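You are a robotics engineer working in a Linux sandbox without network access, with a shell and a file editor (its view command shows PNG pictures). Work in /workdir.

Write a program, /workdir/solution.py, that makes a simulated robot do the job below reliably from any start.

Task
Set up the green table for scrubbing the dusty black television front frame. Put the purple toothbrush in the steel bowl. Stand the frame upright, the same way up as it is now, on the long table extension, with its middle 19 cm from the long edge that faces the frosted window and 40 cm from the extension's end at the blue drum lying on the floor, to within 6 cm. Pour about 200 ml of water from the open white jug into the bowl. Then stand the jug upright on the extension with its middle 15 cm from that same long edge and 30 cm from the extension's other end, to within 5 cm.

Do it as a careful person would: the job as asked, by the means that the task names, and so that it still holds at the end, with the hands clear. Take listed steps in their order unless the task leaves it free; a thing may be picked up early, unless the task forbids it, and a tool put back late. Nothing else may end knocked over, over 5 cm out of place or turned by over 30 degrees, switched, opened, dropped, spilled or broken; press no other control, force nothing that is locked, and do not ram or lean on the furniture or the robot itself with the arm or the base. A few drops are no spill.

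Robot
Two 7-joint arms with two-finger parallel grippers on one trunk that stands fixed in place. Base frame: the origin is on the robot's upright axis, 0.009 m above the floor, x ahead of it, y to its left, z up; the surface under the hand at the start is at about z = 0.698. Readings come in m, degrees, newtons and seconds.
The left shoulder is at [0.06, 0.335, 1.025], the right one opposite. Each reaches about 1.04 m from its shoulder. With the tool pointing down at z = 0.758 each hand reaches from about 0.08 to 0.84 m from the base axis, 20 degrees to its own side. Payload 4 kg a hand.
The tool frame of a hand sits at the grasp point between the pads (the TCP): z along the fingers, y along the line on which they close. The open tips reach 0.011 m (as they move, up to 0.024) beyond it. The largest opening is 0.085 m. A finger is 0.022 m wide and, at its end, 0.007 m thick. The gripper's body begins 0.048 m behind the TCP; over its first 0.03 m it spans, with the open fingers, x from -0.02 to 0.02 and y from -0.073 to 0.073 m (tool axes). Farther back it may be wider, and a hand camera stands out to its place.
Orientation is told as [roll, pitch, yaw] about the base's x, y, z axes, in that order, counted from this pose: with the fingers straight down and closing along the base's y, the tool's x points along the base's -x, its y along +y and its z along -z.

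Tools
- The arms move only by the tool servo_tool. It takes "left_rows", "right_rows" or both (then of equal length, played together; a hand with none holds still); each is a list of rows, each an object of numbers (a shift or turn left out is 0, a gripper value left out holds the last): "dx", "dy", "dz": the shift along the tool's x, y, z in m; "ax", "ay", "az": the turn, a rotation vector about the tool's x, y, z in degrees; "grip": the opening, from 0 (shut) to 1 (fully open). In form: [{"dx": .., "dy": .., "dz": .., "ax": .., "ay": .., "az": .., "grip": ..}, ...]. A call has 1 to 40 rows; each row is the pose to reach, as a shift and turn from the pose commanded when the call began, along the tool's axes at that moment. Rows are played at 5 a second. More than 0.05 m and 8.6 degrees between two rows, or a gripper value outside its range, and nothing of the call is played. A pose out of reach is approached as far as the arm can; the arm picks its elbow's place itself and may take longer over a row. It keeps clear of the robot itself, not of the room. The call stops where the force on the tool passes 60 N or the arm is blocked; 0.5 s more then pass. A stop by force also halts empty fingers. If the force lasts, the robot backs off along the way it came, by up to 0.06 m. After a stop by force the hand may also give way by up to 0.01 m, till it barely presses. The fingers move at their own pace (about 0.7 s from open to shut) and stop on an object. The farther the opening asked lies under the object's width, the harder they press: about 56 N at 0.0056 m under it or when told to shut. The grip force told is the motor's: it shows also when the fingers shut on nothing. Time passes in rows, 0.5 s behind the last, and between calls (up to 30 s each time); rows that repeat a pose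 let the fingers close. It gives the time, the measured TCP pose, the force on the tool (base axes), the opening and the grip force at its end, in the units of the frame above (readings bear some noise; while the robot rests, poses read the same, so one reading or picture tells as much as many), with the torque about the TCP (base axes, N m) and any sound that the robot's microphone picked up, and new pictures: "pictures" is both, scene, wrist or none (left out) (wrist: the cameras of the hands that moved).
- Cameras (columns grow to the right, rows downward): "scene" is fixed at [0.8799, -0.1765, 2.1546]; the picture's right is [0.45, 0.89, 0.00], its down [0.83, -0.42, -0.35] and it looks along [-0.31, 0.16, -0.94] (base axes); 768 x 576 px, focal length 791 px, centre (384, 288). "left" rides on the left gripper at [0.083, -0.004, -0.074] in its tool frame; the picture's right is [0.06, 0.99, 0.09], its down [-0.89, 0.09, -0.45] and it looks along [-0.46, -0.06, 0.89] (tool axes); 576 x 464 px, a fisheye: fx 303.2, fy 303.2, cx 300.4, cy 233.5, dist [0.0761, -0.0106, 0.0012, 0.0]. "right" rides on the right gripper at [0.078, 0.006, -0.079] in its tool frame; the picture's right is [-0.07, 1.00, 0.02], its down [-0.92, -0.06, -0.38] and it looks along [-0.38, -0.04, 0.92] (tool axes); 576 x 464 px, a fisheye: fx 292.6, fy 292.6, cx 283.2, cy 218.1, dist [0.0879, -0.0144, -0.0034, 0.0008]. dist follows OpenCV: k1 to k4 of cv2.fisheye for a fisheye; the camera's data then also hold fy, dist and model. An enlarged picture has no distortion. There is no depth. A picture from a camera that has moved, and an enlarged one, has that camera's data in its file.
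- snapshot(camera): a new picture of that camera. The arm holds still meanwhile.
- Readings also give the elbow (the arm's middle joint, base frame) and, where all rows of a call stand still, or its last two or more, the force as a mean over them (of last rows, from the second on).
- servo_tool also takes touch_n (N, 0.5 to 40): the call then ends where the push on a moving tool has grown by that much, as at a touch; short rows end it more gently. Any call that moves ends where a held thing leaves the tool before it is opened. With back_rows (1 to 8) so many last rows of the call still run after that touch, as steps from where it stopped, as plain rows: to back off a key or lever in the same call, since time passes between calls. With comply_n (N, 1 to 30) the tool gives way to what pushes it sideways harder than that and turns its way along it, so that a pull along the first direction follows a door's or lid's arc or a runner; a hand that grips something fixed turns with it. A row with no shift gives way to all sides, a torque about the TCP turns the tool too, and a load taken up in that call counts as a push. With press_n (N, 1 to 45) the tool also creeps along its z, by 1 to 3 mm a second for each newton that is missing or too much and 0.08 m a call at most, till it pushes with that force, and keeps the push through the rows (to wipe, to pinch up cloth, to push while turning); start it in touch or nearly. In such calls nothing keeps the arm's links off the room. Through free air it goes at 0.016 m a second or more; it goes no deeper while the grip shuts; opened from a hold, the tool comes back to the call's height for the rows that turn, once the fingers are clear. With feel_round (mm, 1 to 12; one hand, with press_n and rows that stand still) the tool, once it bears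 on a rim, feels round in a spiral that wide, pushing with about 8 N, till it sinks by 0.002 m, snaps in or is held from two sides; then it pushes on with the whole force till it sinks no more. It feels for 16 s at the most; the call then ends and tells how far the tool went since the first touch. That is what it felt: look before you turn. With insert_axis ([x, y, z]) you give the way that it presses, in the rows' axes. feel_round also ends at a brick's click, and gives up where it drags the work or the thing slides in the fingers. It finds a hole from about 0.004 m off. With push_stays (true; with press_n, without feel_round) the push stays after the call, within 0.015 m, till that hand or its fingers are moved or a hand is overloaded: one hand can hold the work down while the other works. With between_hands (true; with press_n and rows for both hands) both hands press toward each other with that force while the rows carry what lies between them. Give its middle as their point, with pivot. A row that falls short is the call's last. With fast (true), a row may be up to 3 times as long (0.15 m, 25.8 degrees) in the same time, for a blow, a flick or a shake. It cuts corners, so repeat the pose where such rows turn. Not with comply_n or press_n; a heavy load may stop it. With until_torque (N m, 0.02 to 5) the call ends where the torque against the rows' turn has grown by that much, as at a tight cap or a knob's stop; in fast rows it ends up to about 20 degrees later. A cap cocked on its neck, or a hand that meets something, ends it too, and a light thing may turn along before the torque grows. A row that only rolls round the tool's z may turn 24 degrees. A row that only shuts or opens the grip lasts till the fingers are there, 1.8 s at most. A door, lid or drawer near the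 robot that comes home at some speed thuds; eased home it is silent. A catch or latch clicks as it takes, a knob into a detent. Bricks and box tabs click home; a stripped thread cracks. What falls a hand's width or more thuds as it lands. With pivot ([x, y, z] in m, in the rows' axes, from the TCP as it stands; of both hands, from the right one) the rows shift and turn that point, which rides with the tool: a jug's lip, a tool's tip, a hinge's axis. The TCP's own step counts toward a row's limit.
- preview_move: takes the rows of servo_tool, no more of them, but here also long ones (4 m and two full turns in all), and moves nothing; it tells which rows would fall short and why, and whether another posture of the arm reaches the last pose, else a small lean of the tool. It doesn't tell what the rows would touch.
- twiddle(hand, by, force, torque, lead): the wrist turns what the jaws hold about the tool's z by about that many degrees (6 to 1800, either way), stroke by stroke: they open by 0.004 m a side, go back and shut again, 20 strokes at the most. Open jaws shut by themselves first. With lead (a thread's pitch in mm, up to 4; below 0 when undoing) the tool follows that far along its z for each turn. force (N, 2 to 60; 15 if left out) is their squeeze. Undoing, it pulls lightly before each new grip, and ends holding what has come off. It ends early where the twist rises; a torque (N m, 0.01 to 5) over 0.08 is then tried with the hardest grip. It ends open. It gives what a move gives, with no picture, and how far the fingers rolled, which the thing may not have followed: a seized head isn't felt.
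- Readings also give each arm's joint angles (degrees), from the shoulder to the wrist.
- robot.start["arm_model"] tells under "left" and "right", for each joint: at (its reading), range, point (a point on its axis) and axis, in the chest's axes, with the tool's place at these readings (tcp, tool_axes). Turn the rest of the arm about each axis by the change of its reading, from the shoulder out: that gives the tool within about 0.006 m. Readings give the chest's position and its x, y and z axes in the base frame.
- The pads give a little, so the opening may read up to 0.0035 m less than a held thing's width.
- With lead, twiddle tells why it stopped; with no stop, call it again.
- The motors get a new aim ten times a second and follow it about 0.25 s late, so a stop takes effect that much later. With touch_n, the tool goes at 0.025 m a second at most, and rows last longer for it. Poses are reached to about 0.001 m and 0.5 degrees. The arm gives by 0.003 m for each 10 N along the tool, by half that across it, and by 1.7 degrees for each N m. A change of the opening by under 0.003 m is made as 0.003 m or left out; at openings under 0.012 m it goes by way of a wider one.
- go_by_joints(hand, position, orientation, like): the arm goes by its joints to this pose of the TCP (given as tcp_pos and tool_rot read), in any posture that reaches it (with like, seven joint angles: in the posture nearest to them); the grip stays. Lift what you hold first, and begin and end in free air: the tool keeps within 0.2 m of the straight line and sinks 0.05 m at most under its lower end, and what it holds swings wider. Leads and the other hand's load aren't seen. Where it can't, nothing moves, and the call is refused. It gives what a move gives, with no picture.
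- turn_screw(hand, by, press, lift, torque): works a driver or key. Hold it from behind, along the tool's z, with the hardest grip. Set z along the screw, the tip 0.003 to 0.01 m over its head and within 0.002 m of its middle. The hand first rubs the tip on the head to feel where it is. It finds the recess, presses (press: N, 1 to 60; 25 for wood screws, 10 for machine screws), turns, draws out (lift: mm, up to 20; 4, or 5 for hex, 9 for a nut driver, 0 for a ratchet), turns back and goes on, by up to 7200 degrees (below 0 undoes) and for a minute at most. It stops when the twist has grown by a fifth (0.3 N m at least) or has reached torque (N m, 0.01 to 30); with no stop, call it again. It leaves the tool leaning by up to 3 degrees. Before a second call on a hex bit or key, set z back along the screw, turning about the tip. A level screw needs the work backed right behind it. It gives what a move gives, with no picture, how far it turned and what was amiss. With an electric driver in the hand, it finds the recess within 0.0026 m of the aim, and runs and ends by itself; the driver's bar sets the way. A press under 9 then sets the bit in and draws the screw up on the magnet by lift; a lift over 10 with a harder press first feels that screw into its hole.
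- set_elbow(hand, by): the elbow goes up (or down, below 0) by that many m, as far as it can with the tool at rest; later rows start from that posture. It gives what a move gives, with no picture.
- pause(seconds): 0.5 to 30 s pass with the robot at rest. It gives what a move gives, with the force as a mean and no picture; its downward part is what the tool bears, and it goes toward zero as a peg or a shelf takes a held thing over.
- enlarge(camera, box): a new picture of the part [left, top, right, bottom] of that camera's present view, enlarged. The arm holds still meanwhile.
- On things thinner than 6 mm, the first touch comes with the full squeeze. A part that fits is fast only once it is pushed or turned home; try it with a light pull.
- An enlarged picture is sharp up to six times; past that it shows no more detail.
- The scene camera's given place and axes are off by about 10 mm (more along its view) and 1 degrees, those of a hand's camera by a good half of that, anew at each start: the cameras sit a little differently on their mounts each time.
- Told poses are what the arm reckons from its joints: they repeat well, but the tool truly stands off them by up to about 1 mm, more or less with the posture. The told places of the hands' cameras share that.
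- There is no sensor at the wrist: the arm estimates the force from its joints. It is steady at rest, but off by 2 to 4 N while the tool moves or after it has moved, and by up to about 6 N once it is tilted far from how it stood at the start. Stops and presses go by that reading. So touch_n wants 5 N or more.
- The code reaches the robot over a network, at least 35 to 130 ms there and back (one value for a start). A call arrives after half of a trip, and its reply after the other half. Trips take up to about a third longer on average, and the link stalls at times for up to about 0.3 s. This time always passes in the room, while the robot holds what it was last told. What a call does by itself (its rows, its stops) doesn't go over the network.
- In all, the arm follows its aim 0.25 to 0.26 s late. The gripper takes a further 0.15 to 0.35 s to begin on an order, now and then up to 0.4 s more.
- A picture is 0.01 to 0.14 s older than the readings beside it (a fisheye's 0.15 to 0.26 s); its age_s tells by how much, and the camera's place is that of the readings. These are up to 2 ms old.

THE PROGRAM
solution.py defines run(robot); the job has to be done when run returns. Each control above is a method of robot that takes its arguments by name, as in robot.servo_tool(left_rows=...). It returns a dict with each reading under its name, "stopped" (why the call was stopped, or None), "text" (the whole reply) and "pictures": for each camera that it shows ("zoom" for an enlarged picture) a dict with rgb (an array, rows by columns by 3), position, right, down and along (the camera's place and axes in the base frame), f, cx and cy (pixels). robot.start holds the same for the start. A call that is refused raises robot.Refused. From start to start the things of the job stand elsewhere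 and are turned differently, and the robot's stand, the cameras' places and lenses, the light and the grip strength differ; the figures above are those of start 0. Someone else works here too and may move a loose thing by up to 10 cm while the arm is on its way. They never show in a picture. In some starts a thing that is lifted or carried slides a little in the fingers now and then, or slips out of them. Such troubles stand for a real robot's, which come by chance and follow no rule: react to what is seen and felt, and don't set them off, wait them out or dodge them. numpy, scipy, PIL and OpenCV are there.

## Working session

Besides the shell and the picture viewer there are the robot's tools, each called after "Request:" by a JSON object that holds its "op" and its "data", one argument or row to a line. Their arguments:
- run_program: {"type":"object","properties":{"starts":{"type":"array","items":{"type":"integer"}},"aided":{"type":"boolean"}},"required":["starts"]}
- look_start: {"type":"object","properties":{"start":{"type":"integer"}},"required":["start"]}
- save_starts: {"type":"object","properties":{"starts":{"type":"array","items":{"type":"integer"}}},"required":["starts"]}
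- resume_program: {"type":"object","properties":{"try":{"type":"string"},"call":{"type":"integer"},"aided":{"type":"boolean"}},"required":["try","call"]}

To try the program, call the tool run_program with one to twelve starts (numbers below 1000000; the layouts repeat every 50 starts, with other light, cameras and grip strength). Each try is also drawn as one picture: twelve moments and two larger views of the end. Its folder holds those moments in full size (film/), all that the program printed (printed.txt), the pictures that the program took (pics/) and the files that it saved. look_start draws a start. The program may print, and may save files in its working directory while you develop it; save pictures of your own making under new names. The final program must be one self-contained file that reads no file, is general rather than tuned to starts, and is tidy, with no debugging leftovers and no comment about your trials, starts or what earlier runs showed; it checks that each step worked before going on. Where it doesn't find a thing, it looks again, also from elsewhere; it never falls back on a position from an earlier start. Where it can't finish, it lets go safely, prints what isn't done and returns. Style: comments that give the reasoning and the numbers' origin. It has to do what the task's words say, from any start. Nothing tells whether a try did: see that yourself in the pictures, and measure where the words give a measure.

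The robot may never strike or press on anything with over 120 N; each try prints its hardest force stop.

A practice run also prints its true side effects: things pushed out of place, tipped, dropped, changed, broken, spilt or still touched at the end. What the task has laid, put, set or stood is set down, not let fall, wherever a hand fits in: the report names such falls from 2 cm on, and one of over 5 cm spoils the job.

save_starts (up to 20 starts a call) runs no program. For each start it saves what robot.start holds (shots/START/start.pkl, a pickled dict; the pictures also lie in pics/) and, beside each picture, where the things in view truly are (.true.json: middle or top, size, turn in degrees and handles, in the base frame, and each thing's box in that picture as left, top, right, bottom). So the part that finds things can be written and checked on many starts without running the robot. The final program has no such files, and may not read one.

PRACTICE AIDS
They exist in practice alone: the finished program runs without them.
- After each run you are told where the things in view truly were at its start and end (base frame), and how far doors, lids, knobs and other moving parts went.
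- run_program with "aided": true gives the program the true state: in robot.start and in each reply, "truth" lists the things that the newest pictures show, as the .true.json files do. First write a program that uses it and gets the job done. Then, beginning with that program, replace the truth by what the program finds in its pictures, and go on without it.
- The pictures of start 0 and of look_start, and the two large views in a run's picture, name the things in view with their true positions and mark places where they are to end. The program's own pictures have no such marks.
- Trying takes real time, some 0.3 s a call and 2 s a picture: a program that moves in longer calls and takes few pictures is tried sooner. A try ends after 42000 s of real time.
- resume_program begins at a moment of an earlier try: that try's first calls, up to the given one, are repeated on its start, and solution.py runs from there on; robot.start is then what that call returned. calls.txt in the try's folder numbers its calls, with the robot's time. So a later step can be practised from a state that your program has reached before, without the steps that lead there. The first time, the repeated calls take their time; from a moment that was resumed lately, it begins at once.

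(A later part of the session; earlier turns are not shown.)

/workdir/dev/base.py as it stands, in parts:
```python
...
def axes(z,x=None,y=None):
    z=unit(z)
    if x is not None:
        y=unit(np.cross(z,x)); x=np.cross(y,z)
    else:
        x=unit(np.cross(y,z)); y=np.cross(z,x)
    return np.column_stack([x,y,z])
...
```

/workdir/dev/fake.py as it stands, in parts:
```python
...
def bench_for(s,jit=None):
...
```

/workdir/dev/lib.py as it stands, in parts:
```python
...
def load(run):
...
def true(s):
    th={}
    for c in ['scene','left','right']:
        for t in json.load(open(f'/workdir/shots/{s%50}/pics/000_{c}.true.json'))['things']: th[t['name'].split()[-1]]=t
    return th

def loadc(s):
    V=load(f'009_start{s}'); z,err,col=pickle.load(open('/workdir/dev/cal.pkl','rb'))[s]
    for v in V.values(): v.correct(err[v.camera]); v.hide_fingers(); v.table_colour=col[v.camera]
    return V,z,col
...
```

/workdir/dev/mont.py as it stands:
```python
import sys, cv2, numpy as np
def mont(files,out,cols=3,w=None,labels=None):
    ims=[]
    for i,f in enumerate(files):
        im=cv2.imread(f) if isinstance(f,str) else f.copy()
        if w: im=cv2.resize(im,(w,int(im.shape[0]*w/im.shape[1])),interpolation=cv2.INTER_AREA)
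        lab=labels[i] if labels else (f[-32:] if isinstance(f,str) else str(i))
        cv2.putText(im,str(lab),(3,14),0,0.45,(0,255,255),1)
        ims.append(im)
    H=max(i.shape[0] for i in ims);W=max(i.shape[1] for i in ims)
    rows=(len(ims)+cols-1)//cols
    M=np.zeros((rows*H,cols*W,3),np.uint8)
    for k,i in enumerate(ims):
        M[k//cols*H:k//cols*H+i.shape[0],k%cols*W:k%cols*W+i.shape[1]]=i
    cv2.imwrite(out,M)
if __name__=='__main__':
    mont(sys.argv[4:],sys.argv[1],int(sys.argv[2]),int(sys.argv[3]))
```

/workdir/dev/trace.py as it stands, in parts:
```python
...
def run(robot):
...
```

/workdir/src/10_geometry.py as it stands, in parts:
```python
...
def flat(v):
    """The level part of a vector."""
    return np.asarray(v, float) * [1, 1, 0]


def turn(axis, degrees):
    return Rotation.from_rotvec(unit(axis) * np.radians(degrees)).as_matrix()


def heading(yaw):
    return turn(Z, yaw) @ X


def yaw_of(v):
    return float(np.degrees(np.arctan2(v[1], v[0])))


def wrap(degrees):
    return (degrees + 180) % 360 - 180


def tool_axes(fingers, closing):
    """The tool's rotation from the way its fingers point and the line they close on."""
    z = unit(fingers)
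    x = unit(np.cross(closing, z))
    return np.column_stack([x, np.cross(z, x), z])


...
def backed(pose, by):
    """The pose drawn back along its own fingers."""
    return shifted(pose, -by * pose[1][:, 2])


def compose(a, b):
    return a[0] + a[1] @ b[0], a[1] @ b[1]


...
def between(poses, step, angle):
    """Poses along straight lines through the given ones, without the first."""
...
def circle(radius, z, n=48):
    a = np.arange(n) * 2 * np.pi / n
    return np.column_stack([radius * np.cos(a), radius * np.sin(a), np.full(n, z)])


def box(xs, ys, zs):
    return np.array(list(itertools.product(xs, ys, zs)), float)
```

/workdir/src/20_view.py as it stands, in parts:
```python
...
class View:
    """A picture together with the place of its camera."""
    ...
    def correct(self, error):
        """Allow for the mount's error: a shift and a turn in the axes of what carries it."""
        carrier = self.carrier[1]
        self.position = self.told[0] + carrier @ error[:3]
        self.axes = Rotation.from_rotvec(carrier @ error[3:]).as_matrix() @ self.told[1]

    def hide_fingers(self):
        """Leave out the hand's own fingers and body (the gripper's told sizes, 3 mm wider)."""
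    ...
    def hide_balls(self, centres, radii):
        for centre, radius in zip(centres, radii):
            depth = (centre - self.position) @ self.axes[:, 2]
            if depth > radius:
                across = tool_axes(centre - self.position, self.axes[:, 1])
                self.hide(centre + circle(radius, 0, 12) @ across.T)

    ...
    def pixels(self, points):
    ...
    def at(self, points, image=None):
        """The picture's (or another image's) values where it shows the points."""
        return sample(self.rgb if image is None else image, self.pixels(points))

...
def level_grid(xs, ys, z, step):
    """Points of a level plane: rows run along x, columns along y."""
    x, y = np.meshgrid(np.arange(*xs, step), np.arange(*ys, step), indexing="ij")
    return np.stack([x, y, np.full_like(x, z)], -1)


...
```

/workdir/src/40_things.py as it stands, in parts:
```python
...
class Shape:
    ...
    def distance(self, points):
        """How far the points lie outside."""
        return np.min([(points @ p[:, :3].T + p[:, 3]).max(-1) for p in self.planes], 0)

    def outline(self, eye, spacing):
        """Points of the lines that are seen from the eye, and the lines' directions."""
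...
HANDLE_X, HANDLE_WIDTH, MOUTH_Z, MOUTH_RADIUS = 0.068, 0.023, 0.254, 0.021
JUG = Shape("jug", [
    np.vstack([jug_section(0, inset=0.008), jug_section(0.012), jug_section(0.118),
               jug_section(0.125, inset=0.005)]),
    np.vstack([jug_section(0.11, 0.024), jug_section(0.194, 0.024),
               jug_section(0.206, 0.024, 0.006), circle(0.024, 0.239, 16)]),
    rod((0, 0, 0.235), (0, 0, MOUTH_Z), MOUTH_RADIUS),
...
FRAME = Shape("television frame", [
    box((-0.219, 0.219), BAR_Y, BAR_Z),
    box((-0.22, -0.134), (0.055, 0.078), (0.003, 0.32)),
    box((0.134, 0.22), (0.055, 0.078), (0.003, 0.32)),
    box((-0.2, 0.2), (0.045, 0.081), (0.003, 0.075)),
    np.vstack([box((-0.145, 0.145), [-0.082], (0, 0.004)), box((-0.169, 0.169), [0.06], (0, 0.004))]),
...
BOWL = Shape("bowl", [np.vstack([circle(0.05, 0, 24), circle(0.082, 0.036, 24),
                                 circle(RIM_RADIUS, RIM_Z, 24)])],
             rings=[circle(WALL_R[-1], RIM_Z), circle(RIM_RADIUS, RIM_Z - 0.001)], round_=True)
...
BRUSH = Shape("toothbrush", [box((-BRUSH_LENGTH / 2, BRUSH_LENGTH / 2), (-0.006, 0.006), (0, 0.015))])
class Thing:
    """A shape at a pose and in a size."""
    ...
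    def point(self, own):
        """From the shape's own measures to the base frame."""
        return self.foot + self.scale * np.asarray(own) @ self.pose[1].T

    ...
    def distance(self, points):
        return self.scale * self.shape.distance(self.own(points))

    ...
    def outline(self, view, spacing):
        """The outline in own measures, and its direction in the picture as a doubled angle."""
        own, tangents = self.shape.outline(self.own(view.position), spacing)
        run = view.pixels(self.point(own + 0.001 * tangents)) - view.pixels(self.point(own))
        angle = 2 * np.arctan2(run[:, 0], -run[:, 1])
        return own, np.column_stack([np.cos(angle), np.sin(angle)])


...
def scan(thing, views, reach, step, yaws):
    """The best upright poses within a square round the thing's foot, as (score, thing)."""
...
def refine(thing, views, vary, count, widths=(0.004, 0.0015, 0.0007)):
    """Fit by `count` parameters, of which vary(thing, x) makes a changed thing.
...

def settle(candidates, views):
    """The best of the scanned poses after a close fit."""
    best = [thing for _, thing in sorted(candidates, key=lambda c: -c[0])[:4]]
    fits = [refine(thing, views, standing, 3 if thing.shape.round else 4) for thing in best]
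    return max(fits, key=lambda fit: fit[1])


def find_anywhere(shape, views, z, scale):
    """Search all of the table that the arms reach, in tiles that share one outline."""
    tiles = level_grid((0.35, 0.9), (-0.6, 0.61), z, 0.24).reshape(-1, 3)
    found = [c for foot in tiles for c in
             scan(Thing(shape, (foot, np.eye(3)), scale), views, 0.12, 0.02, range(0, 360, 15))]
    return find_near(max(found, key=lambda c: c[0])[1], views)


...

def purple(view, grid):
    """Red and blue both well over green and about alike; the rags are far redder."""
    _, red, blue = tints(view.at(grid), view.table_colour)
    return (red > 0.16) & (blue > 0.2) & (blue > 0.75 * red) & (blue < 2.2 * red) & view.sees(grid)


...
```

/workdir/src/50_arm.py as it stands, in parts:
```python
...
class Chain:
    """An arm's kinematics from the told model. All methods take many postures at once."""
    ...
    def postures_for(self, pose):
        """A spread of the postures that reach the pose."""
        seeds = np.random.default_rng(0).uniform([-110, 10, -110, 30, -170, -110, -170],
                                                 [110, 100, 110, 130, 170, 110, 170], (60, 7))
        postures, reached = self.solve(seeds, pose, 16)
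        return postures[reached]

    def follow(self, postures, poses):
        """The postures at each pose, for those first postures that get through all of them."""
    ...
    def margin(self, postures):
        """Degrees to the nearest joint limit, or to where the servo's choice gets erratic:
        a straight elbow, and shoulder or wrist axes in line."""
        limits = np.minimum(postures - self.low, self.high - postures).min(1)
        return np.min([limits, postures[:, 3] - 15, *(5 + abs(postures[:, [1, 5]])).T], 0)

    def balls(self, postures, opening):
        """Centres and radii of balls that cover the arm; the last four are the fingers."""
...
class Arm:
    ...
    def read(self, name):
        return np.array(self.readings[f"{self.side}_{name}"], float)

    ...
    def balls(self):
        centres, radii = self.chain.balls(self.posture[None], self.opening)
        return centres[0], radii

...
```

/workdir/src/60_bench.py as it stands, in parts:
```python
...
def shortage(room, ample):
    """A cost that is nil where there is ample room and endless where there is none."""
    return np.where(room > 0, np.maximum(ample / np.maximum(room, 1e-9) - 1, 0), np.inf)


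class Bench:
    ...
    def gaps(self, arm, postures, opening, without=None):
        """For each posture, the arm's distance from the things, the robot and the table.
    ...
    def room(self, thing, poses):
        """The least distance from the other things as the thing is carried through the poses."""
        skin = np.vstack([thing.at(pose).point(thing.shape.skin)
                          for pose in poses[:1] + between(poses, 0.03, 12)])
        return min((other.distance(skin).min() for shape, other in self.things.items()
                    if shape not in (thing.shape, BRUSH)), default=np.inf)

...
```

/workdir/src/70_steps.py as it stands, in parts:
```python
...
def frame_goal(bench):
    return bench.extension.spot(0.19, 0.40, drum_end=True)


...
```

```bash
cd /workdir && cat > /tmp/l.py <<'E'
exec(open('dev/lib.py').read())
for s in range(30):
    T=true(s)
    print('%2d'%s,' '.join('%s %5.2f %5.2f %4.0f |'%(n[:1],*T[n].get('centre',T[n].get('top'))[:2],T[n]['yaw']) if n in T else n+' ? |' for n in('jug','bowl','frame','toothbrush','extension')),'%.3f'%T['extension']['top'][2])
print(json.dumps(true(0)['jug']))
print([ (k,np.round(v.get('centre',v.get('top')),2).tolist()) for k,v in true(0).items()])
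E
python3 /tmp/l.py
```

```text
 0 j  0.34 -0.21  -47 | b  0.60 -0.14    8 | f  0.73  0.26  -69 | t  0.74  0.04   26 | e  0.44 -0.04  -88 | 0.698
 1 j  0.40 -0.15    5 | b  0.62 -0.14  -87 | f  0.74  0.31  -69 | t  0.76  0.08   27 | e  0.44 -0.01  -87 | 0.715
 2 j  0.34 -0.18  -92 | b  0.62 -0.24  -94 | f  0.78  0.19  -75 | t  0.78 -0.04   20 | e  0.46 -0.09  -94 | 0.718
 3 j  0.42 -0.22  -63 | b  0.72 -0.14   87 | f  0.79  0.28  -66 | t  0.82  0.06   29 | e  0.51 -0.04  -84 | 0.724
 4 j  0.35 -0.33 -108 | b  0.60 -0.29 -106 | f  0.76  0.12  -77 | t  0.74 -0.10   18 | e  0.42 -0.14  -96 | 0.724
 5 j  0.33 -0.20  160 | b  0.65 -0.29  177 | f  0.78  0.14  -77 | t  0.77 -0.08   18 | e  0.44 -0.12  -96 | 0.712
 6 j  0.34 -0.26  -90 | b  0.60 -0.20 -161 | f  0.73  0.22  -72 | t  0.74 -0.00   24 | e  0.42 -0.08  -90 | 0.721
 7 j  0.40 -0.17  -93 | b  0.66 -0.10    8 | f  0.79  0.32  -69 | t  0.80  0.09   26 | e  0.49  0.01  -88 | 0.711
 8 j  0.38 -0.22  -22 | b  0.69 -0.19  172 | f  0.77  0.25  -68 | t  0.79  0.03   28 | e  0.48 -0.07  -86 | 0.726
 9 j  0.42 -0.24   87 | b  0.63 -0.21  -96 | f  0.81  0.21  -77 | t  0.80 -0.01   18 | e  0.48 -0.05  -96 | 0.722
10 j  0.31 -0.24  -74 | b  0.54 -0.14 -176 | f  0.71  0.29  -70 | t  0.73  0.07   26 | e  0.42 -0.01  -88 | 0.724
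11 j  0.37 -0.13   78 | b  0.62 -0.07  -85 | f  0.73  0.35  -66 | t  0.76  0.13   29 | e  0.46  0.03  -85 | 0.706
12 j  0.38 -0.18   -2 | b  0.60 -0.15   89 | f  0.76  0.28  -69 | t  0.78  0.05   27 | e  0.46 -0.04  -87 | 0.738
13 j  0.38 -0.22 -173 | b  0.60 -0.26  -96 | f  0.79  0.17  -77 | t  0.78 -0.06   18 | e  0.45 -0.10  -96 | 0.729
14 j  0.36 -0.21  172 | b  0.57 -0.27  -96 | f  0.75  0.14  -77 | t  0.73 -0.08   18 | e  0.42 -0.12  -96 | 0.714
15 j  0.29 -0.14   -5 | b  0.52 -0.21  -94 | f  0.76  0.18  -77 | t  0.75 -0.05   18 | e  0.43 -0.09  -96 | 0.723
16 j  0.41 -0.19 -174 | b  0.65 -0.24  -93 | f  0.81  0.19  -74 | t  0.81 -0.04   21 | e  0.49 -0.09  -93 | 0.699
17 j  0.32 -0.26  -49 | b  0.56 -0.17  169 | f  0.72  0.24  -71 | t  0.73  0.03   24 | e  0.42 -0.05  -89 | 0.711
18 j  0.46 -0.12  179 | b  0.71 -0.14    3 | f  0.78  0.30  -67 | t  0.81  0.08   29 | e  0.50 -0.02  -85 | 0.714
19 j  0.40 -0.14  -88 | b  0.63 -0.12   22 | f  0.74  0.31  -65 | t  0.78  0.09   30 | e  0.47 -0.02  -84 | 0.716
20 j  0.36 -0.18  176 | b  0.66 -0.24  -82 | f  0.79  0.19  -73 | t  0.79 -0.04   22 | e  0.47 -0.11  -92 | 0.725
21 j  0.45 -0.13    3 | b  0.68 -0.16  -88 | f  0.80  0.29  -69 | t  0.82  0.06   26 | e  0.50 -0.02  -88 | 0.737
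22 j  0.33 -0.32  -93 | b  0.58 -0.26  -17 | f  0.78  0.16  -75 | t  0.78 -0.06   20 | e  0.46 -0.12  -94 | 0.726
23 j  0.37 -0.29  -93 | b  0.58 -0.25  100 | f  0.78  0.16  -74 | t  0.77 -0.06   21 | e  0.46 -0.12  -93 | 0.713
24 j  0.42 -0.25  -82 | b  0.63 -0.13 -177 | f  0.76  0.31  -67 | t  0.78  0.08   28 | e  0.47 -0.02  -85 | 0.733
25 j  0.46 -0.15  178 | b  0.73 -0.09  -86 | f  0.77  0.37  -65 | t  0.80  0.15   30 | e  0.49  0.04  -84 | 0.711
26 j  0.42 -0.13   96 | b  0.65 -0.14  -81 | f  0.74  0.28  -71 | t  0.76  0.06   25 | e  0.45 -0.02  -89 | 0.697
27 j  0.42 -0.15  -61 | b  0.69 -0.19  177 | f  0.81  0.25  -74 | t  0.80  0.03   21 | e  0.48 -0.03  -93 | 0.713
28 j  0.32 -0.20   78 | b  0.57 -0.20    1 | f  0.74  0.24  -70 | t  0.76  0.02   26 | e  0.44 -0.07  -88 | 0.724
29 j  0.30 -0.19  -35 | b  0.60 -0.17    4 | f  0.75  0.24  -75 | t  0.74  0.02   20 | e  0.42 -0.04  -93 | 0.720
{"name": "water jug", "centre": [0.338, -0.213, 0.83], "size": [0.167, 0.116, 0.263], "yaw": -47.0, "tilt": 0, "foot_top_z": [0.698, 0.962], "handles": [[0.385, -0.263, 0.866]], "box": [276, -62, 487, 143]}
[('toothbrush', [0.74, 0.04, 0.71]), ('bowl', [0.6, -0.14, 0.74]), ('frame', [0.73, 0.26, 0.86]), ('extension', [0.44, -0.04, 0.7]), ('jug', [0.34, -0.21, 0.83])]
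```

```bash
cd /workdir && cat > dev/t9.py <<'E'
import sys; sys.argv=sys.argv[:1]
src=open('dev/fake.py').read().split("if __name__")[0]; exec(src)
def tilted(bowl, jug, yaw, tilt):
    back = np.interp(tilt, [0,45,70,90,130],[0.2,0.1,0.04,0.03,0.02])
    high = np.interp(tilt, [0,20,45,75,90,130],[0.28,0.285,0.255,0.2,0.178,0.145])
    spin = turn(Z, yaw) @ turn(Y, -tilt)
    lip = bowl.foot + jug.scale * (back * heading(yaw) + high * Z)
    return lip - jug.scale * spin @ [-MOUTH_RADIUS, 0, MOUTH_Z], spin
def grasp(al,pitch):
    f=turn(Z,al)@turn(Y,-pitch)@-X
    return np.array([HANDLE_X,0,0.17])-0.005*f, tool_axes(f,turn(Z,al)@Y)
yaws=list(range(-210,-29,15))
print('            ',*['%7d'%y for y in yaws])
for s in (0,3,5,10,15,25):
    b=bench_for(s); arm=b.right; jug=b.things[JUG]
    b.things[FRAME]=b.things[FRAME].at((frame_goal(b),turn(Z,yaw_of(-b.extension.along)))); del b.things[BRUSH]
    for al,pitch in ((60,15),(-60,15)):
        out=[]
        for yaw in yaws:
            pl=[tilted(b.things[BOWL],jug,yaw,t) for t in (0,20,45,70,90,110,125)]
            poses=[compose(p,grasp(al,pitch)) for p in pl]
            tr=arm.chain.follow(arm.chain.postures_for(poses[0]),poses[:1]+between(poses,0.05,12))
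            if not tr.size: out.append('      -'); continue
            q=tr.reshape(-1,7); m=arm.chain.margin(q).reshape(len(tr),-1).min(0); g=b.gaps(arm,q,0.023,JUG).reshape(len(tr),-1).min(0)
            i=np.argmin(shortage(m-3,15)+shortage(g,0.035)); r=b.room(jug,pl)
            out.append('%3.0f/%3.0f'%(m[i],1000*min(g[i],r*3)))
        print('%2d %4d %3d '%(s,al,pitch),*out,flush=True)
E
python3 dev/t9.py
```

```text
                -210    -195    -180    -165    -150    -135    -120    -105     -90     -75     -60     -45     -30
 0   60  15        -       -       -       -       -       -       -       -       -       -       -       -       -
 0  -60  15        -       -       -       -       -       -       -       -   9/  8  13/ 27  11/ 50       -       -
 3   60  15        -       -       -       -       -       -       -       -       -       -       -       -       -
 3  -60  15        -       -       -       -       -       -       -  14/-36  19/  9  18/ 40   4/ 64       -       -
 5   60  15        -       -       -       -       -       -       -       -       -       -       -       -       -
 5  -60  15        -       -       -       -       -       -       -   8/ 11  17/ 67  15/ 73       -       -       -
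10   60  15        -       -       -       -       -       -       -       -       -       -       -       -       -
10  -60  15        -       -       -       -       -       -       -       -   3/ 47   7/ 66   4/ 73       -       -
15   60  15        -       -       -   4/ 47       -       -       -       -       -       -       -       -       -
15  -60  15        -       -       -       -       -       -       -       -       -       -       -       -       -
25   60  15    9/-34       -       -       -       -       -       -       -       -       -       -       -       -
25  -60  15        -       -       -       -       -       -       -   7/-34  21/ 19  22/ 73  11/ 73       -       -
```

```bash
cd /workdir && cat > /tmp/t.py <<'E'
exec(open('dev/t9.py').read().split("yaws=list")[0])
b=bench_for(0); arm=b.right; jug=b.things[JUG]
print(arm.chain.low,arm.chain.high,arm.chain.points[[0,1,3,5]],arm.chain.axes[0])
for yaw in (-165,-135):
  for t in (0,45,90,125):
    P=compose(tilted(b.things[BOWL],jug,yaw,t),grasp(60,15)); q=arm.chain.postures_for(P); m=arm.chain.margin(q) if len(q) else [0]
    print(yaw,t,P[0].round(2),'wrist',backed(P,0.31)[0].round(2),len(q),np.max(m).round(),q[np.argmax(m)].round() if len(q) else '')
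E
python3 /tmp/t.py
```

```text
[-175. -126. -175.    2. -175. -117. -175.] [175. 126. 175. 145. 175. 117. 175.] [[ 0.0601 -0.3299  0.8963]
 [ 0.0641 -0.3263  1.0247]
 [ 0.2137 -0.4841  1.3851]
 [ 0.4601 -0.2891  1.3946]] [0. 0. 1.]
-165 0 [ 0.32 -0.22  0.89] wrist [ 0.24 -0.51  0.98] 24 5.0 [-92. 105. -85. 140.  54.  36.  51.]
-165 45 [ 0.39 -0.2   0.96] wrist [ 0.41 -0.47  1.12] 33 27.0 [-67.  78. -95. 118.  28.  51.  16.]
-165 90 [ 0.49 -0.17  0.96] wrist [ 0.64 -0.4   1.11] 21 32.0 [-36.  72. -72.  73.   5.  85.   1.]
-165 125 [ 0.57 -0.15  0.96] wrist [ 0.78 -0.37  1.04] 0 0 
-135 0 [ 0.4  -0.35  0.89] wrist [ 0.47 -0.64  0.98] 24 35.0 [-69.  79. -63.  90.   1.  82. 115.]
-135 45 [ 0.44 -0.3   0.96] wrist [ 0.59 -0.52  1.12] 21 23.0 [-46.  61. -56.  77.  -2.  94.  72.]
-135 90 [ 0.52 -0.22  0.96] wrist [ 0.76 -0.35  1.11] 0 0 
-135 125 [ 0.58 -0.17  0.96] wrist [ 0.87 -0.24  1.04] 0 0 
```

```bash
cd /workdir && sed -i 's/for al,pitch in ((60,15),(-60,15)):/for al,pitch in ((60,0),(60,-10),(70,0),(70,-10),(-60,0),(-70,0)):/; s/yaws=list(range(-210,-29,15))/yaws=list(range(-195,-29,15))/' dev/t9.py && python3 dev/t9.py
```

```text
                -195    -180    -165    -150    -135    -120    -105     -90     -75     -60     -45     -30
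 0   60   0        -       -   8/ 72       -       -       -       -       -       -       -       -       -
 0   60 -10        -       -   8/ 35   9/ 72       -       -       -       -       -       -       -       -
 0   70   0        -       -  17/ 72       -       -       -       -       -       -       -       -       -
 0   70 -10        -       -  17/ 72  15/ 72       -       -       -       -       -       -       -       -
 0  -60   0        -       -       -       -       -       -       -   8/ 19  12/ 44  10/ 71       -       -
 0  -70   0        -       -   8/-79   5/-107       -       -       -       -   7/ 54   7/ 72  14/ 72       -
 3   60   0        -       -       -       -       -       -       -       -       -       -       -       -
 3   60 -10        -       -       -       -       -       -       -       -       -       -       -       -
 3   70   0        -  10/ 73       -       -       -       -       -       -       -       -       -       -
 3   70 -10        -   7/ 43   4/ 73       -       -       -       -       -       -       -       -       -
 3  -60   0        -       -       -       -       -       -   6/ 11   9/ 37  26/ 58       -       -       -
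 3  -70   0        -       -       -  13/-113       -       -   9/ 26  24/ 43  28/ 68  29/ 73       -       -
 5   60   0        -  10/ 73       -       -       -       -       -       -       -       -       -       -
 5   60 -10        -  10/ 47       -       -       -       -       -       -       -       -       -       -
 5   70   0        -  19/ 73       -       -       -       -       -       -       -       -       -       -
 5   70 -10        -  19/ 73  10/ 33       -       -       -       -       -       -       -       -       -
 5  -60   0        -       -       -       -       -       -  11/ 68  16/ 73  16/ 73       -       -       -
 5  -70   0        -   6/-110   4/-112       -       -       -   6/ 20  11/ 73  11/ 73  16/ 73       -       -
10   60   0        -       -       -   5/ 73       -       -       -       -       -       -       -       -
10   60 -10        -       -       -  18/ 67       -       -       -       -       -       -       -       -
10   70   0        -       -   8/ 59   8/ 73       -       -       -       -       -       -       -       -
10   70 -10        -       -   8/ 65  19/ 73   3/ 34       -       -       -       -       -       -       -
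10  -60   0        -       -   3/-109       -       -       -       -       -   7/ 73   5/ 73   7/ 73       -
10  -70   0        -       -  10/-109   4/-76       -       -       -       -       -       -   6/ 73       -
15   60   0        -       -   9/ 47   4/ 73       -       -       -       -       -       -       -       -
15   60 -10        -       -   8/ 47  14/ 73       -       -       -       -       -       -       -       -
15   70   0        -       -  15/ 59   5/ 73       -       -       -       -       -       -       -       -
15   70 -10        -       -  15/ 59  15/ 73       -       -       -       -       -       -       -       -
15  -60   0        -   3/-110   4/-68       -       -       -       -       -       -       -   3/ 73       -
15  -70   0        -   4/-104  12/-101       -       -       -       -       -       -       -   3/ 73       -
25   60   0        -       -       -       -       -       -       -       -       -       -       -       -
25   60 -10        -   3/ 73       -       -       -       -       -       -       -       -       -       -
25   70   0        -   6/ 73       -       -       -       -       -       -       -       -       -       -
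25   70 -10        -   8/ 73       -       -       -       -       -       -       -       -       -       -
25  -60   0        -       -       -       -       -       -  13/ 30  10/ 60  20/ 73   5/ 73       -       -
25  -70   0        -       -       -       -   4/-81       -  10/ 40  25/ 73  32/ 73  33/ 73       -       -
```

```bash
cd /workdir && cat > /tmp/t.py <<'E'
exec(open('dev/t9.py').read().split("yaws=list")[0])
b=bench_for(0); arm=b.right; jug=b.things[JUG]; del b.things[BRUSH], b.things[FRAME]
for al,yaws in ((-68,range(-120,31,15)),(68,range(-225,-89,15))):
  print('           ',*['%5d'%y for y in yaws])
  for bx,by in ((.45,-.2),(.52,-.2),(.6,-.3),(.6,-.1),(.66,-.2),(.73,-.1),(.8,-.15)):
    b.things[BOWL]=bowl=b.things[BOWL].at((np.array([bx,by,b.z]),np.eye(3))); out=[]
    for yaw in yaws:
      o=[]
      for ts in ((0,20,45),(70,90,110,125)):
        poses=[compose(tilted(bowl,jug,yaw,t),grasp(al,0)) for t in ts]
        tr=arm.chain.follow(arm.chain.postures_for(poses[0]),poses[:1]+between(poses,0.05,12))
        if not tr.size: o.append(' -'); continue
        q=tr.reshape(-1,7); m=arm.chain.margin(q).reshape(len(tr),-1).min(0); g=b.gaps(arm,q,0.023,JUG).reshape(len(tr),-1).min(0)
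        o.append('%2.0f'%m[g>0.02].max() if (g>0.02).any() else ' x')
      out.append('/'.join(o))
    print('%5.2f %5.2f'%(bx,by),*out,flush=True)
E
python3 /tmp/t.py
```

```text
             -120  -105   -90   -75   -60   -45   -30   -15     0    15    30
 0.45 -0.20  -/ -  -/ -  -/ - 12/ - 30/ - 38/ - 25/ -  -/15  -/29  -/22  -/ 8
 0.52 -0.20  -/ -  -/ -  -/ - 20/ - 41/ - 36/ -  -/13  -/27  -/26  -/ 6  -/ -
 0.60 -0.30  -/ -  4/ - 23/ 3 45/ 3 27/10  -/20  -/34  -/15  -/ -  -/ -  -/ -
 0.60 -0.10  -/10  -/ -  4/ 4 23/11 44/11 28/15  -/24  -/36  -/ -  -/ -  -/ -
 0.66 -0.20  -/ 9  -/ 7 21/14 42/16 33/18  -/25  -/38  -/ -  -/ -  -/ -  -/ -
 0.73 -0.10  -/28 12/23 27/26 47/33 28/32  -/37  -/25  -/ -  -/ -  -/ -  -/ -
 0.80 -0.15 13/36 26/31 42/36 43/42  -/43  -/30  -/ -  -/ -  -/ -  -/ -  -/ -
             -225  -210  -195  -180  -165  -150  -135  -120  -105   -90
 0.45 -0.20  -/ -  -/ -  -/ -  -/ 6  x/22 26/19 18/ 4  -/ -  -/ -  -/ -
 0.52 -0.20  -/ -  -/ -  -/ -  -/16 13/28 35/ 9 15/ -  -/ -  -/ -  -/ -
 0.60 -0.30  -/ -  -/ 7  -/22 14/27 37/ - 19/ -  -/ -  -/ -  -/ -  -/ -
 0.60 -0.10  x/ 4  -/ -  -/10  -/24 11/27 34/ - 26/ -  -/ -  -/ -  -/ -
 0.66 -0.20  -/ 7  -/12  -/24  8/31 31/ - 31/ -  4/ -  -/ -  -/ -  -/ -
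 0.73 -0.10 19/22  5/25  -/34 12/17 32/ - 36/ -  7/ -  -/ -  -/ -  -/ -
 0.80 -0.15 22/32 11/37 12/19 26/ - 42/ - 23/ -  -/ -  -/ -  -/ -  -/ -
```

```bash
cd /workdir && cat > /tmp/t.py <<'E'
import numpy as np
np.set_printoptions(linewidth=250,suppress=True)
for r in ('014_start3','014_start4','014_start5','014_start8','014_start7'):
    d=np.array([l.split()[3:6] for l in open(f'runs/{r}/log.txt') if ' FF ' in l],float)
    if not len(d): continue
    print(r)
    for t in np.unique(d[:,1]):
        e=d[d[:,1]==t]; print('  ',t,np.round(np.diff(e[:,2])/0.00981/np.diff(e[:,0])).astype(int),end='')
    print()
exec(open('dev/lib.py').read())
c=box(np.arange(-.0825,.085,.005),np.arange(-.0575,.06,.005),np.arange(.0025,.26,.005)); c=c[JUG.distance(c)<-0.001]
print([(t,int(0.125*np.sum((c-[-MOUTH_RADIUS,0,MOUTH_Z])@turn(Y,-t)[2]<0))) for t in (0,30,45,60,70,80,90,95,100,105,110,115,120,125,130,135)])
E
python3 /tmp/t.py; grep -h -A1 'servo r 3 .* w 0.02' runs/014_start*/log.txt | cut -c1-100 | head -30
```

```text
014_start3
   81.0 [-15   0  -1]   84.0 [ 0  0 -2]   87.0 [-6  2  0]   90.0 [-1  0  1]   93.0 [ 1  2 -1]   96.0 [-17   3   2]   99.0 [12 10  9  9  7  6  5  3]   102.0 [ 32 -25  -1]   105.0 [42 26 23]
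014_start4
   81.0 [ 2  1 -1]   84.0 [29 -1  2  0]   87.0 [0 0 1]   90.0 [-2 -8  1]   93.0 [-3 -1  1]   96.0 [6 1 1]   99.0 [20 18 15 13 12 10  7  8  7  7  5  6]
014_start7
   81.0 [-84 -41 -13]   84.0 [-60   1   0]   87.0 [ 0  0 -2]   90.0 [0 0 1]   93.0 [-4 -1 -2]   96.0 [-3 -1  0]   99.0 [-1 -1 -2]   102.0 [-1 -1  0]   105.0 [12  7  6  6  5]   108.0 [17 15 19 12  9  7  8  6  6  4]   111.0 [16 13 10]
[(0, 3453), (30, 3426), (45, 3380), (60, 3220), (70, 2728), (80, 2072), (90, 1486), (95, 1154), (100, 848), (105, 544), (110, 339), (115, 215), (120, 136), (125, 76), (130, 37), (135, 4)]
 98 181.7 servo r 3 [0.4665, -0.1478, 0.9135] F [1.3, 0.2, 0.6] w 0.0243 57.8 [-18  55 -82  97  55  
 99 183.4 servo r 6 [0.4667, -0.1481, 0.9384] F [-0.3, -0.2, -8.5] w 0.0243 58.1 [-18  53 -84  95  5
--
123 231.4 servo r 3 [0.3667, -0.2561, 0.9127] F [4.0, 0.2, 0.2] w 0.0235 57.7 [-79  80 -70 119   1  
124 233.2 servo r 6 [0.3668, -0.2558, 0.9353] F [1.9, -0.3, -8.5] w 0.0235 57.8 [-79  77 -73 119  -1
--
 98 186.0 servo r 3 [0.445, -0.2766, 0.8999] F [0.8, -0.7, -1.7] w 0.0237 69.5 [-51  78 -60  81  -3 
 99 187.8 servo r 6 [0.4447, -0.2773, 0.9247] F [-0.7, -0.4, -12.7] w 0.0237 70.0 [-52  76 -62  81  
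--
100 189.4 servo r 3 [0.3281, -0.391, 0.9022] F [2.5, 2.2, 1.4] w 0.024 72.3 [-104   80  -68  117    
101 191.2 servo r 6 [0.3284, -0.3918, 0.9265] F [2.5, 2.1, -10.1] w 0.024 72.7 [-105   77  -71  117 
--
117 214.5 servo r 3 [0.2654, -0.1763, 0.9086] F [-1.1, 1.9, 1.1] w 0.0243 83.0 [ -28   28  -85  129 
118 216.5 servo r 6 [0.2651, -0.1762, 0.9344] F [-0.5, -0.7, -11.6] w 0.0243 82.6 [ -34   26  -91  1
--
142 265.2 servo r 3 [0.3689, -0.2854, 0.9116] F [-2.1, -2.9, -0.6] w 0.0248 80.4 [-78  90 -80 109  1
143 266.9 servo r 5 [0.3696, -0.2853, 0.9368] F [0.0, -3.0, -9.8] w 0.0224 82.5 [-79  86 -83 110  13
--
110 206.4 servo r 3 [0.3428, -0.3207, 0.8977] F [2.0, 1.9, 0.3] w 0.0237 62.8 [-81  70 -54 114 -11  
111 208.2 servo r 6 [0.3429, -0.3207, 0.922] F [2.5, 1.2, -9.9] w 0.0237 62.0 [-82  67 -56 114 -13  
--
 98 189.1 servo r 3 [0.3936, -0.2264, 0.8849] F [1.1, 1.4, -1.2] w 0.0232 51.0 [-68  71 -54 120 -24 
 99 190.9 servo r 6 [0.3939, -0.2269, 0.9094] F [0.3, 0.7, -11.5] w 0.0232 51.4 [-69  68 -56 120 -25
--
 98 177.3 servo r 3 [0.4402, -0.2493, 0.923] F [0.9, -0.2, 3.9] w 0.0244 63.7 [-22  26 -47 107  23  
 99 179.0 servo r 6 [0.4395, -0.2495, 0.9489] F [-0.8, -0.2, -8.6] w 0.0244 63.4 [-23  24 -48 105  2
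```

```bash
cd /workdir && grep -B1 ' FF .* \(102\|96\) ' runs/014_start3/log.txt | grep -v '^--' | paste - - | sed 's/\[ *-\?[0-9]* *-\?[0-9]* *-\?[0-9]* *-\?[0-9]* *-\?[0-9]* *-\?[0-9]* *-\?[0-9]*\]//' | cut -c1-160; grep -B1 ' FF .* \(84\) ' runs/014_start4/log.txt | grep -v '^--' | paste - - | sed 's/\[ *-\?[0-9]* *-\?[0-9]* *-\?[0-9]* *-\?[0-9]* *-\?[0-9]* *-\?[0-9]* *-\?[0-9]*\]//' | cut -c1-160
```

```text
131 230.0 pause r 0 [0.6252, -0.1967, 0.8995] F [-0.7, 0.1, -11.7] w 0.024 69.6  	131 230.0 FF 230.0 96 -11.48
132 231.1 pause r 0 [0.6251, -0.1967, 0.8995] F [-0.8, 0.1, -11.7] w 0.024 69.7  	132 231.1 FF 231.1 96 -11.66
133 232.1 pause r 0 [0.6251, -0.1967, 0.8995] F [-0.7, 0.1, -11.6] w 0.024 69.4  	133 232.1 FF 232.1 96 -11.63
134 233.2 pause r 0 [0.6251, -0.1967, 0.8996] F [-0.7, 0.1, -11.6] w 0.024 69.3  	134 233.2 FF 233.2 96 -11.61
146 245.9 pause r 0 [0.6281, -0.1968, 0.9008] F [-1.4, 0.5, -9.1] w 0.0237 69.1  	146 245.9 FF 245.9 102 -9.16
147 247.0 pause r 0 [0.628, -0.1967, 0.9007] F [-1.4, 0.6, -8.6] w 0.0237 70.3  	147 247.0 FF 247.0 102 -8.81
148 248.1 pause r 0 [0.6284, -0.197, 0.9014] F [-2.0, 0.5, -9.2] w 0.0237 69.3  	148 248.1 FF 248.1 102 -9.08
149 249.1 pause r 0 [0.6284, -0.197, 0.9013] F [-2.0, 0.6, -9.0] w 0.0237 69.9  	149 249.1 FF 249.1 102 -9.09
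113 211.7 pause r 0 [0.4776, -0.3367, 0.898] F [1.3, 1.8, -8.6] w 0.0245 72.9  	113 211.7 FF 211.7 84 -8.88
114 212.8 pause r 0 [0.4775, -0.3368, 0.898] F [1.4, 1.8, -8.6] w 0.0245 72.6  	114 212.8 FF 212.8 84 -8.57
115 213.9 pause r 0 [0.4775, -0.3368, 0.898] F [1.4, 1.9, -8.6] w 0.0245 72.8  	115 213.9 FF 213.9 84 -8.58
116 215.0 pause r 0 [0.4775, -0.3368, 0.898] F [1.4, 1.9, -8.5] w 0.0245 72.8  	116 215.0 FF 215.0 84 -8.56
117 216.1 pause r 0 [0.4775, -0.3368, 0.898] F [1.4, 1.9, -8.6] w 0.0245 72.2  	117 216.1 FF 216.1 84 -8.56
```

```bash
cd /workdir
cat >> dev/lib.py <<'E'
def loadt(run):
    """views of a traced run, each with .n and .truth; and the trace dict"""
    D=pickle.load(open(f'/workdir/runs/{run}/trace.pkl','rb')); s=int(run.split('start')[1]); st=pickle.load(open(f'/workdir/shots/{s%50 if s%50<30 else 0}/start.pkl','rb'))
    ch={k:Chain(st,k) for k in('left','right')}; V=[]
    for k in D['views']:
        p=dict(k['pic']); p['rgb']=cv2.imdecode(p['rgb'],1); o=k['o'] or st
        if k['cam']!='scene' and p.get('model')!='fisheye' or k['cam']=='scene' and p['f']>1500: continue
        v=View(p,k['cam'],o); v.correct(D['errors'][v.camera]); v.hide_fingers(); v.table_colour=D['colours'][v.camera]; v.n=k['n']; v.truth=k['truth']; v.held=k.get('held')
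        for side in ch:
            c,r=ch[side].balls(np.array([o[side+'_joint angles']],float),o[side+'_gripper_width']); v.hide_balls(c[0][:10] if side==v.camera else c[0],r)
        V.append(v)
    return V,D
def overlay(v,things,crop=True,size=400):
    im=np.ascontiguousarray((v.rgb*(0.6+0.4*v.free[...,None]))[...,::-1].astype(np.uint8)); P=[v.pixels(t.point(t.outline(v,0.006)[0])) for t in things]
    c=(P[0].max(0)+P[0].min(0))/2; r=min(np.ptp(P[0],axis=0).max()*0.7,280) if crop else 300
    if not crop: c=np.array(im.shape[1::-1])/2
    k=size/2/r; im=cv2.warpAffine(im,np.array([[k,0,size/2-k*c[0]],[0,k,size/2-k*c[1]]]),(size,size),flags=cv2.INTER_CUBIC)
    for p,col in zip(P,((0,0,255),(0,200,0),(255,0,0))):
        for q in (p-c)*k+size/2: cv2.circle(im,tuple(int(x) for x in q.round()),1,col,-1)
    return im
E
cat > /tmp/t.py <<'E'
exec(open('dev/lib.py').read())
V,D=loadt('014_start0'); T=true(0); z=D['z']
print([(v.n,v.camera[0]) for v in V])
tj=Thing(JUG,(flat(T['jug']['centre'])+z*Z,turn(Z,T['jug']['yaw'])),0.98)
S=V[:10]
for ks in ([6,7,8,9],[0,1,3,4,5,6,7,8,9]):
    t,m=refine(tj,[S[k] for k in ks],standing,4); print(t.foot-tj.foot,t.yaw,t.scale,m)
    t2,m=find_anywhere(JUG,[S[k] for k in ks],z,1.0); print(t2.foot-tj.foot,t2.yaw,t2.scale,m)
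mont([overlay(S[k],[t],size=320) for k in (0,1,4,6,7,8,9)],'/tmp/a.png',4)
E
rm -f /tmp/a.png; python3 /tmp/t.py
```

```text
[(1, 'l'), (2, 'r'), (3, 's'), (8, 'l'), (11, 'l'), (14, 'l'), (20, 'r'), (23, 'r'), (26, 'r'), (29, 's'), (30, 'l'), (31, 'r'), (32, 's'), (33, 'l'), (34, 'r'), (35, 's'), (39, 'l'), (40, 'r'), (41, 's'), (44, 'l'), (45, 'r'), (46, 's'), (54, 'r'), (55, 'l'), (56, 'r'), (57, 's'), (59, 'r'), (63, 'r'), (66, 'l'), (67, 'r'), (68, 's'), (74, 'l'), (75, 'r'), (76, 's'), (80, 'l'), (82, 'l'), (89, 'l'), (90, 'r'), (91, 's'), (92, 'l'), (93, 'r'), (94, 's')]
[-0.0002  0.0003  0.    ] -46.47435291604504 0.993774262780387 0.5028486658783847
[0.2565 0.0722 0.    ] 31.949249768483195 0.9851894109812845 0.21228857237495294
[-0.0003  0.0008  0.    ] -46.68766284206173 0.9907919154941307 0.49118129447321596
[0.2578 0.0702 0.    ] 34.88710410017289 0.9864557633826498 0.18650700510454565
```

View /tmp/a.png

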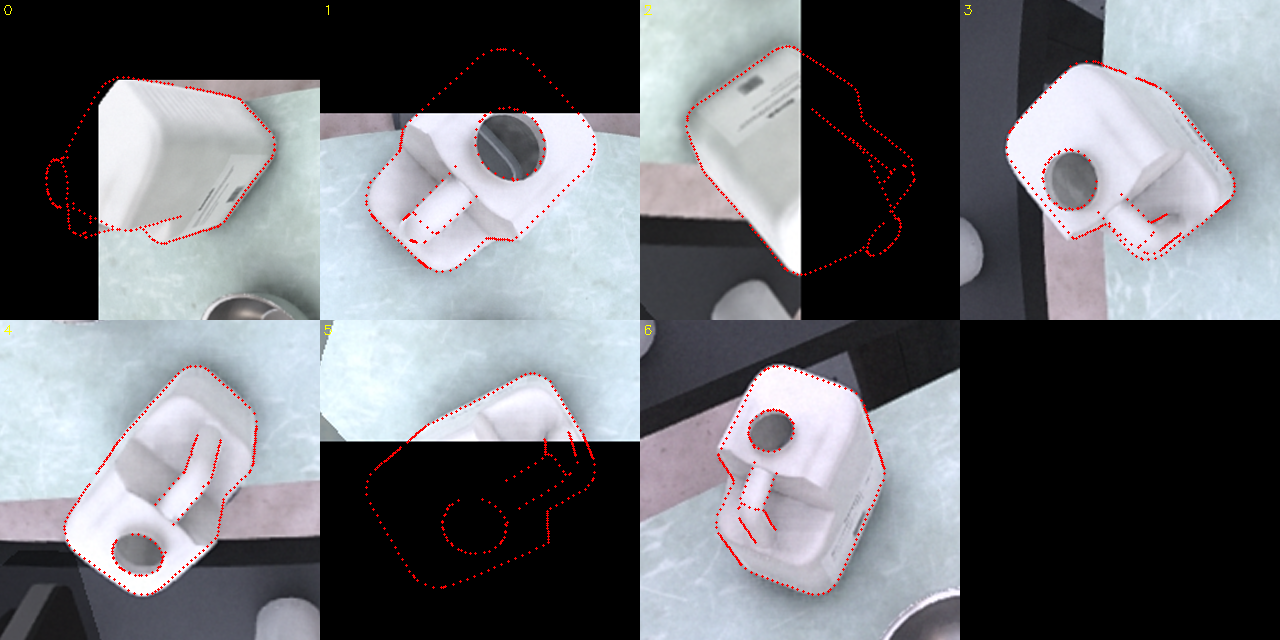

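```bash
cd /workdir && python3 - <<'E'
s=open('src/40_things.py').read()
a=s.index('def settle('); b=s.index('def purple(')
s=s[:a]+'''def best_of(candidates, count):
    return [thing for _, thing in sorted(candidates, key=lambda c: -c[0])[:count]]


def settle(candidates, views):
    """The best of the scanned poses after a close fit, and its match."""
    fits = [refine(thing, views, standing, 3 if thing.shape.round else 4)
            for thing in best_of(candidates, 3)]
    return max(fits, key=lambda fit: fit[1])


def find_anywhere(shape, views, z, scale):
    """Search all of the table that the arms reach: roughly in tiles, then the best six closely."""
    rough = []
    for foot in level_grid((0.33, 0.9), (-0.63, 0.64), z, 0.18).reshape(-1, 3):
        tile = scan(Thing(shape, (foot, np.eye(3)), scale), views, 0.09, 0.018, range(0, 360, 15))
        rough.append(max(tile, key=lambda c: c[0]))
    return settle([c for thing in best_of(rough, 6)
                   for c in scan(thing, views, 0.04, 0.008, np.arange(0, 360, 7.5))], views)


def find_near(thing, views):
    """Search round the last known place, a little farther than someone may have moved it."""
    return settle(scan(thing, views, 0.12, 0.008, thing.yaw + np.arange(-45, 46, 7.5)), views)


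'''+s[b:]
open('src/40_things.py','w').write(s)
E
cat > dev/t10.py <<'E'
exec(open('dev/lib.py').read())
def err(t,T,ref):
    return '%4.0f %4.0f y%5.1f s%5.1f'%(*(1000*(t.foot-T['centre']))[:2],0 if t.shape.round else wrap(t.yaw-T['yaw']),100*(t.scale/(T['size'][0]/ref)-1))
ims=[]
for run in sys.argv[1:]:
    s=int(run.split('start')[1]); T=true(s); out=[]; t0=time.time()
    if run.startswith('009'):
        V,z,col=loadc(s); R=[V[k] for k in ('right1','right2','right3','scene1')]; L=[V[k] for k in ('left1','left2','left3','scene1')]
    else:
        V,D=loadt(run); z=D['z']; R=V[6:10]; L=V[3:6]+V[9:10]
    for shape,n,ref,vs in ((BOWL,'bowl',0.2,R),(JUG,'jug',0.17,R),(FRAME,'frame',0.442,L)):
        t,m=find_anywhere(shape,vs,z,1.0); out.append('| '+err(t,T[n],ref)+' m%.2f'%m)
        if shape is BOWL: ims+=[overlay(vs[1],[t],size=320),overlay(vs[-1],[t],size=320)]
    print(run,*out,'%.0fs'%(time.time()-t0),flush=True)
if 'start1' in run: mont(ims[:8],'/tmp/a.png',4)
E
export OMP_NUM_THREADS=1 OPENBLAS_NUM_THREADS=1; rm -f /tmp/a.png; python3 dev/t10.py 014_start{0,3,4,5,6,7,8,1} & python3 dev/t10.py 009_start{9,12,13,15,18,21,25,28}; wait
```

```text
009_start9 |   -2    3 y  0.0 s -2.8 m0.53 |   -1   -0 y -0.4 s  0.5 m0.52 |    0    3 y -0.2 s -0.3 m0.40 22s
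014_start0 |    1    3 y  0.0 s -3.6 m0.48 |   -0    0 y  0.5 s  1.1 m0.50 |    2    1 y  0.1 s -0.2 m0.45 24s
009_start12 |   -4    0 y  0.0 s -3.7 m0.47 |   -1    0 y  0.2 s  0.0 m0.52 |   -0   -0 y  1.0 s -0.7 m0.36 26s
014_start3 |   -3   -1 y  0.0 s -3.3 m0.57 |    0    0 y  0.4 s  0.4 m0.50 |    1   -1 y  0.5 s -0.6 m0.44 25s
009_start13 |    2   -0 y  0.0 s -5.5 m0.48 |   -0   -0 y  0.1 s  0.5 m0.49 |    1    1 y -0.4 s -0.4 m0.40 25s
014_start4 |   -1    3 y  0.0 s -3.6 m0.53 |    0   -1 y -0.9 s  0.6 m0.50 |   -0    2 y -0.3 s -0.7 m0.36 26s
009_start15 |   -1    3 y  0.0 s -3.7 m0.48 |   -1   -1 y -0.2 s  0.9 m0.54 |    1    0 y -0.1 s -0.6 m0.42 24s
014_start5 |   -1    0 y  0.0 s -1.2 m0.59 |   -0   -0 y  0.4 s  0.1 m0.55 |   -2    1 y -0.3 s -1.1 m0.43 26s
009_start18 |    2    0 y  0.0 s -5.4 m0.51 |   -0   -0 y  0.7 s  0.1 m0.52 |    4   -3 y  0.6 s -0.2 m0.43 24s
014_start6 |    2   -0 y  0.0 s -0.8 m0.56 |    1    0 y -0.1 s  0.3 m0.51 |    2    0 y  0.8 s -0.3 m0.42 26s
009_start21 |   -1    0 y  0.0 s -1.6 m0.54 |    0   -0 y -0.0 s  0.1 m0.50 |    3   -2 y  0.3 s -0.3 m0.42 25s
014_start7 |   -2   -2 y  0.0 s -3.4 m0.55 |   -0   -0 y  0.2 s -0.2 m0.48 |    1   -1 y -0.0 s -0.5 m0.40 25s
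009_start25 |    2    1 y  0.0 s -5.7 m0.53 |   -0   -1 y -0.0 s  0.1 m0.53 |    1   -1 y  0.2 s -0.7 m0.41 24s
014_start8 |   -3    1 y  0.0 s -4.0 m0.56 |    0   -0 y  0.8 s  0.2 m0.48 |   -2    5 y  0.5 s -0.7 m0.40 25s
009_start28 |   -0    0 y  0.0 s -1.0 m0.57 |   -1    0 y -0.6 s  0.9 m0.52 |    1    1 y  0.4 s -0.2 m0.41 23s
014_start1 |   -3   -1 y  0.0 s -3.3 m0.50 |   -1    1 y  0.2 s  0.4 m0.54 |    1   -2 y  0.7 s -0.7 m0.42 25s
```

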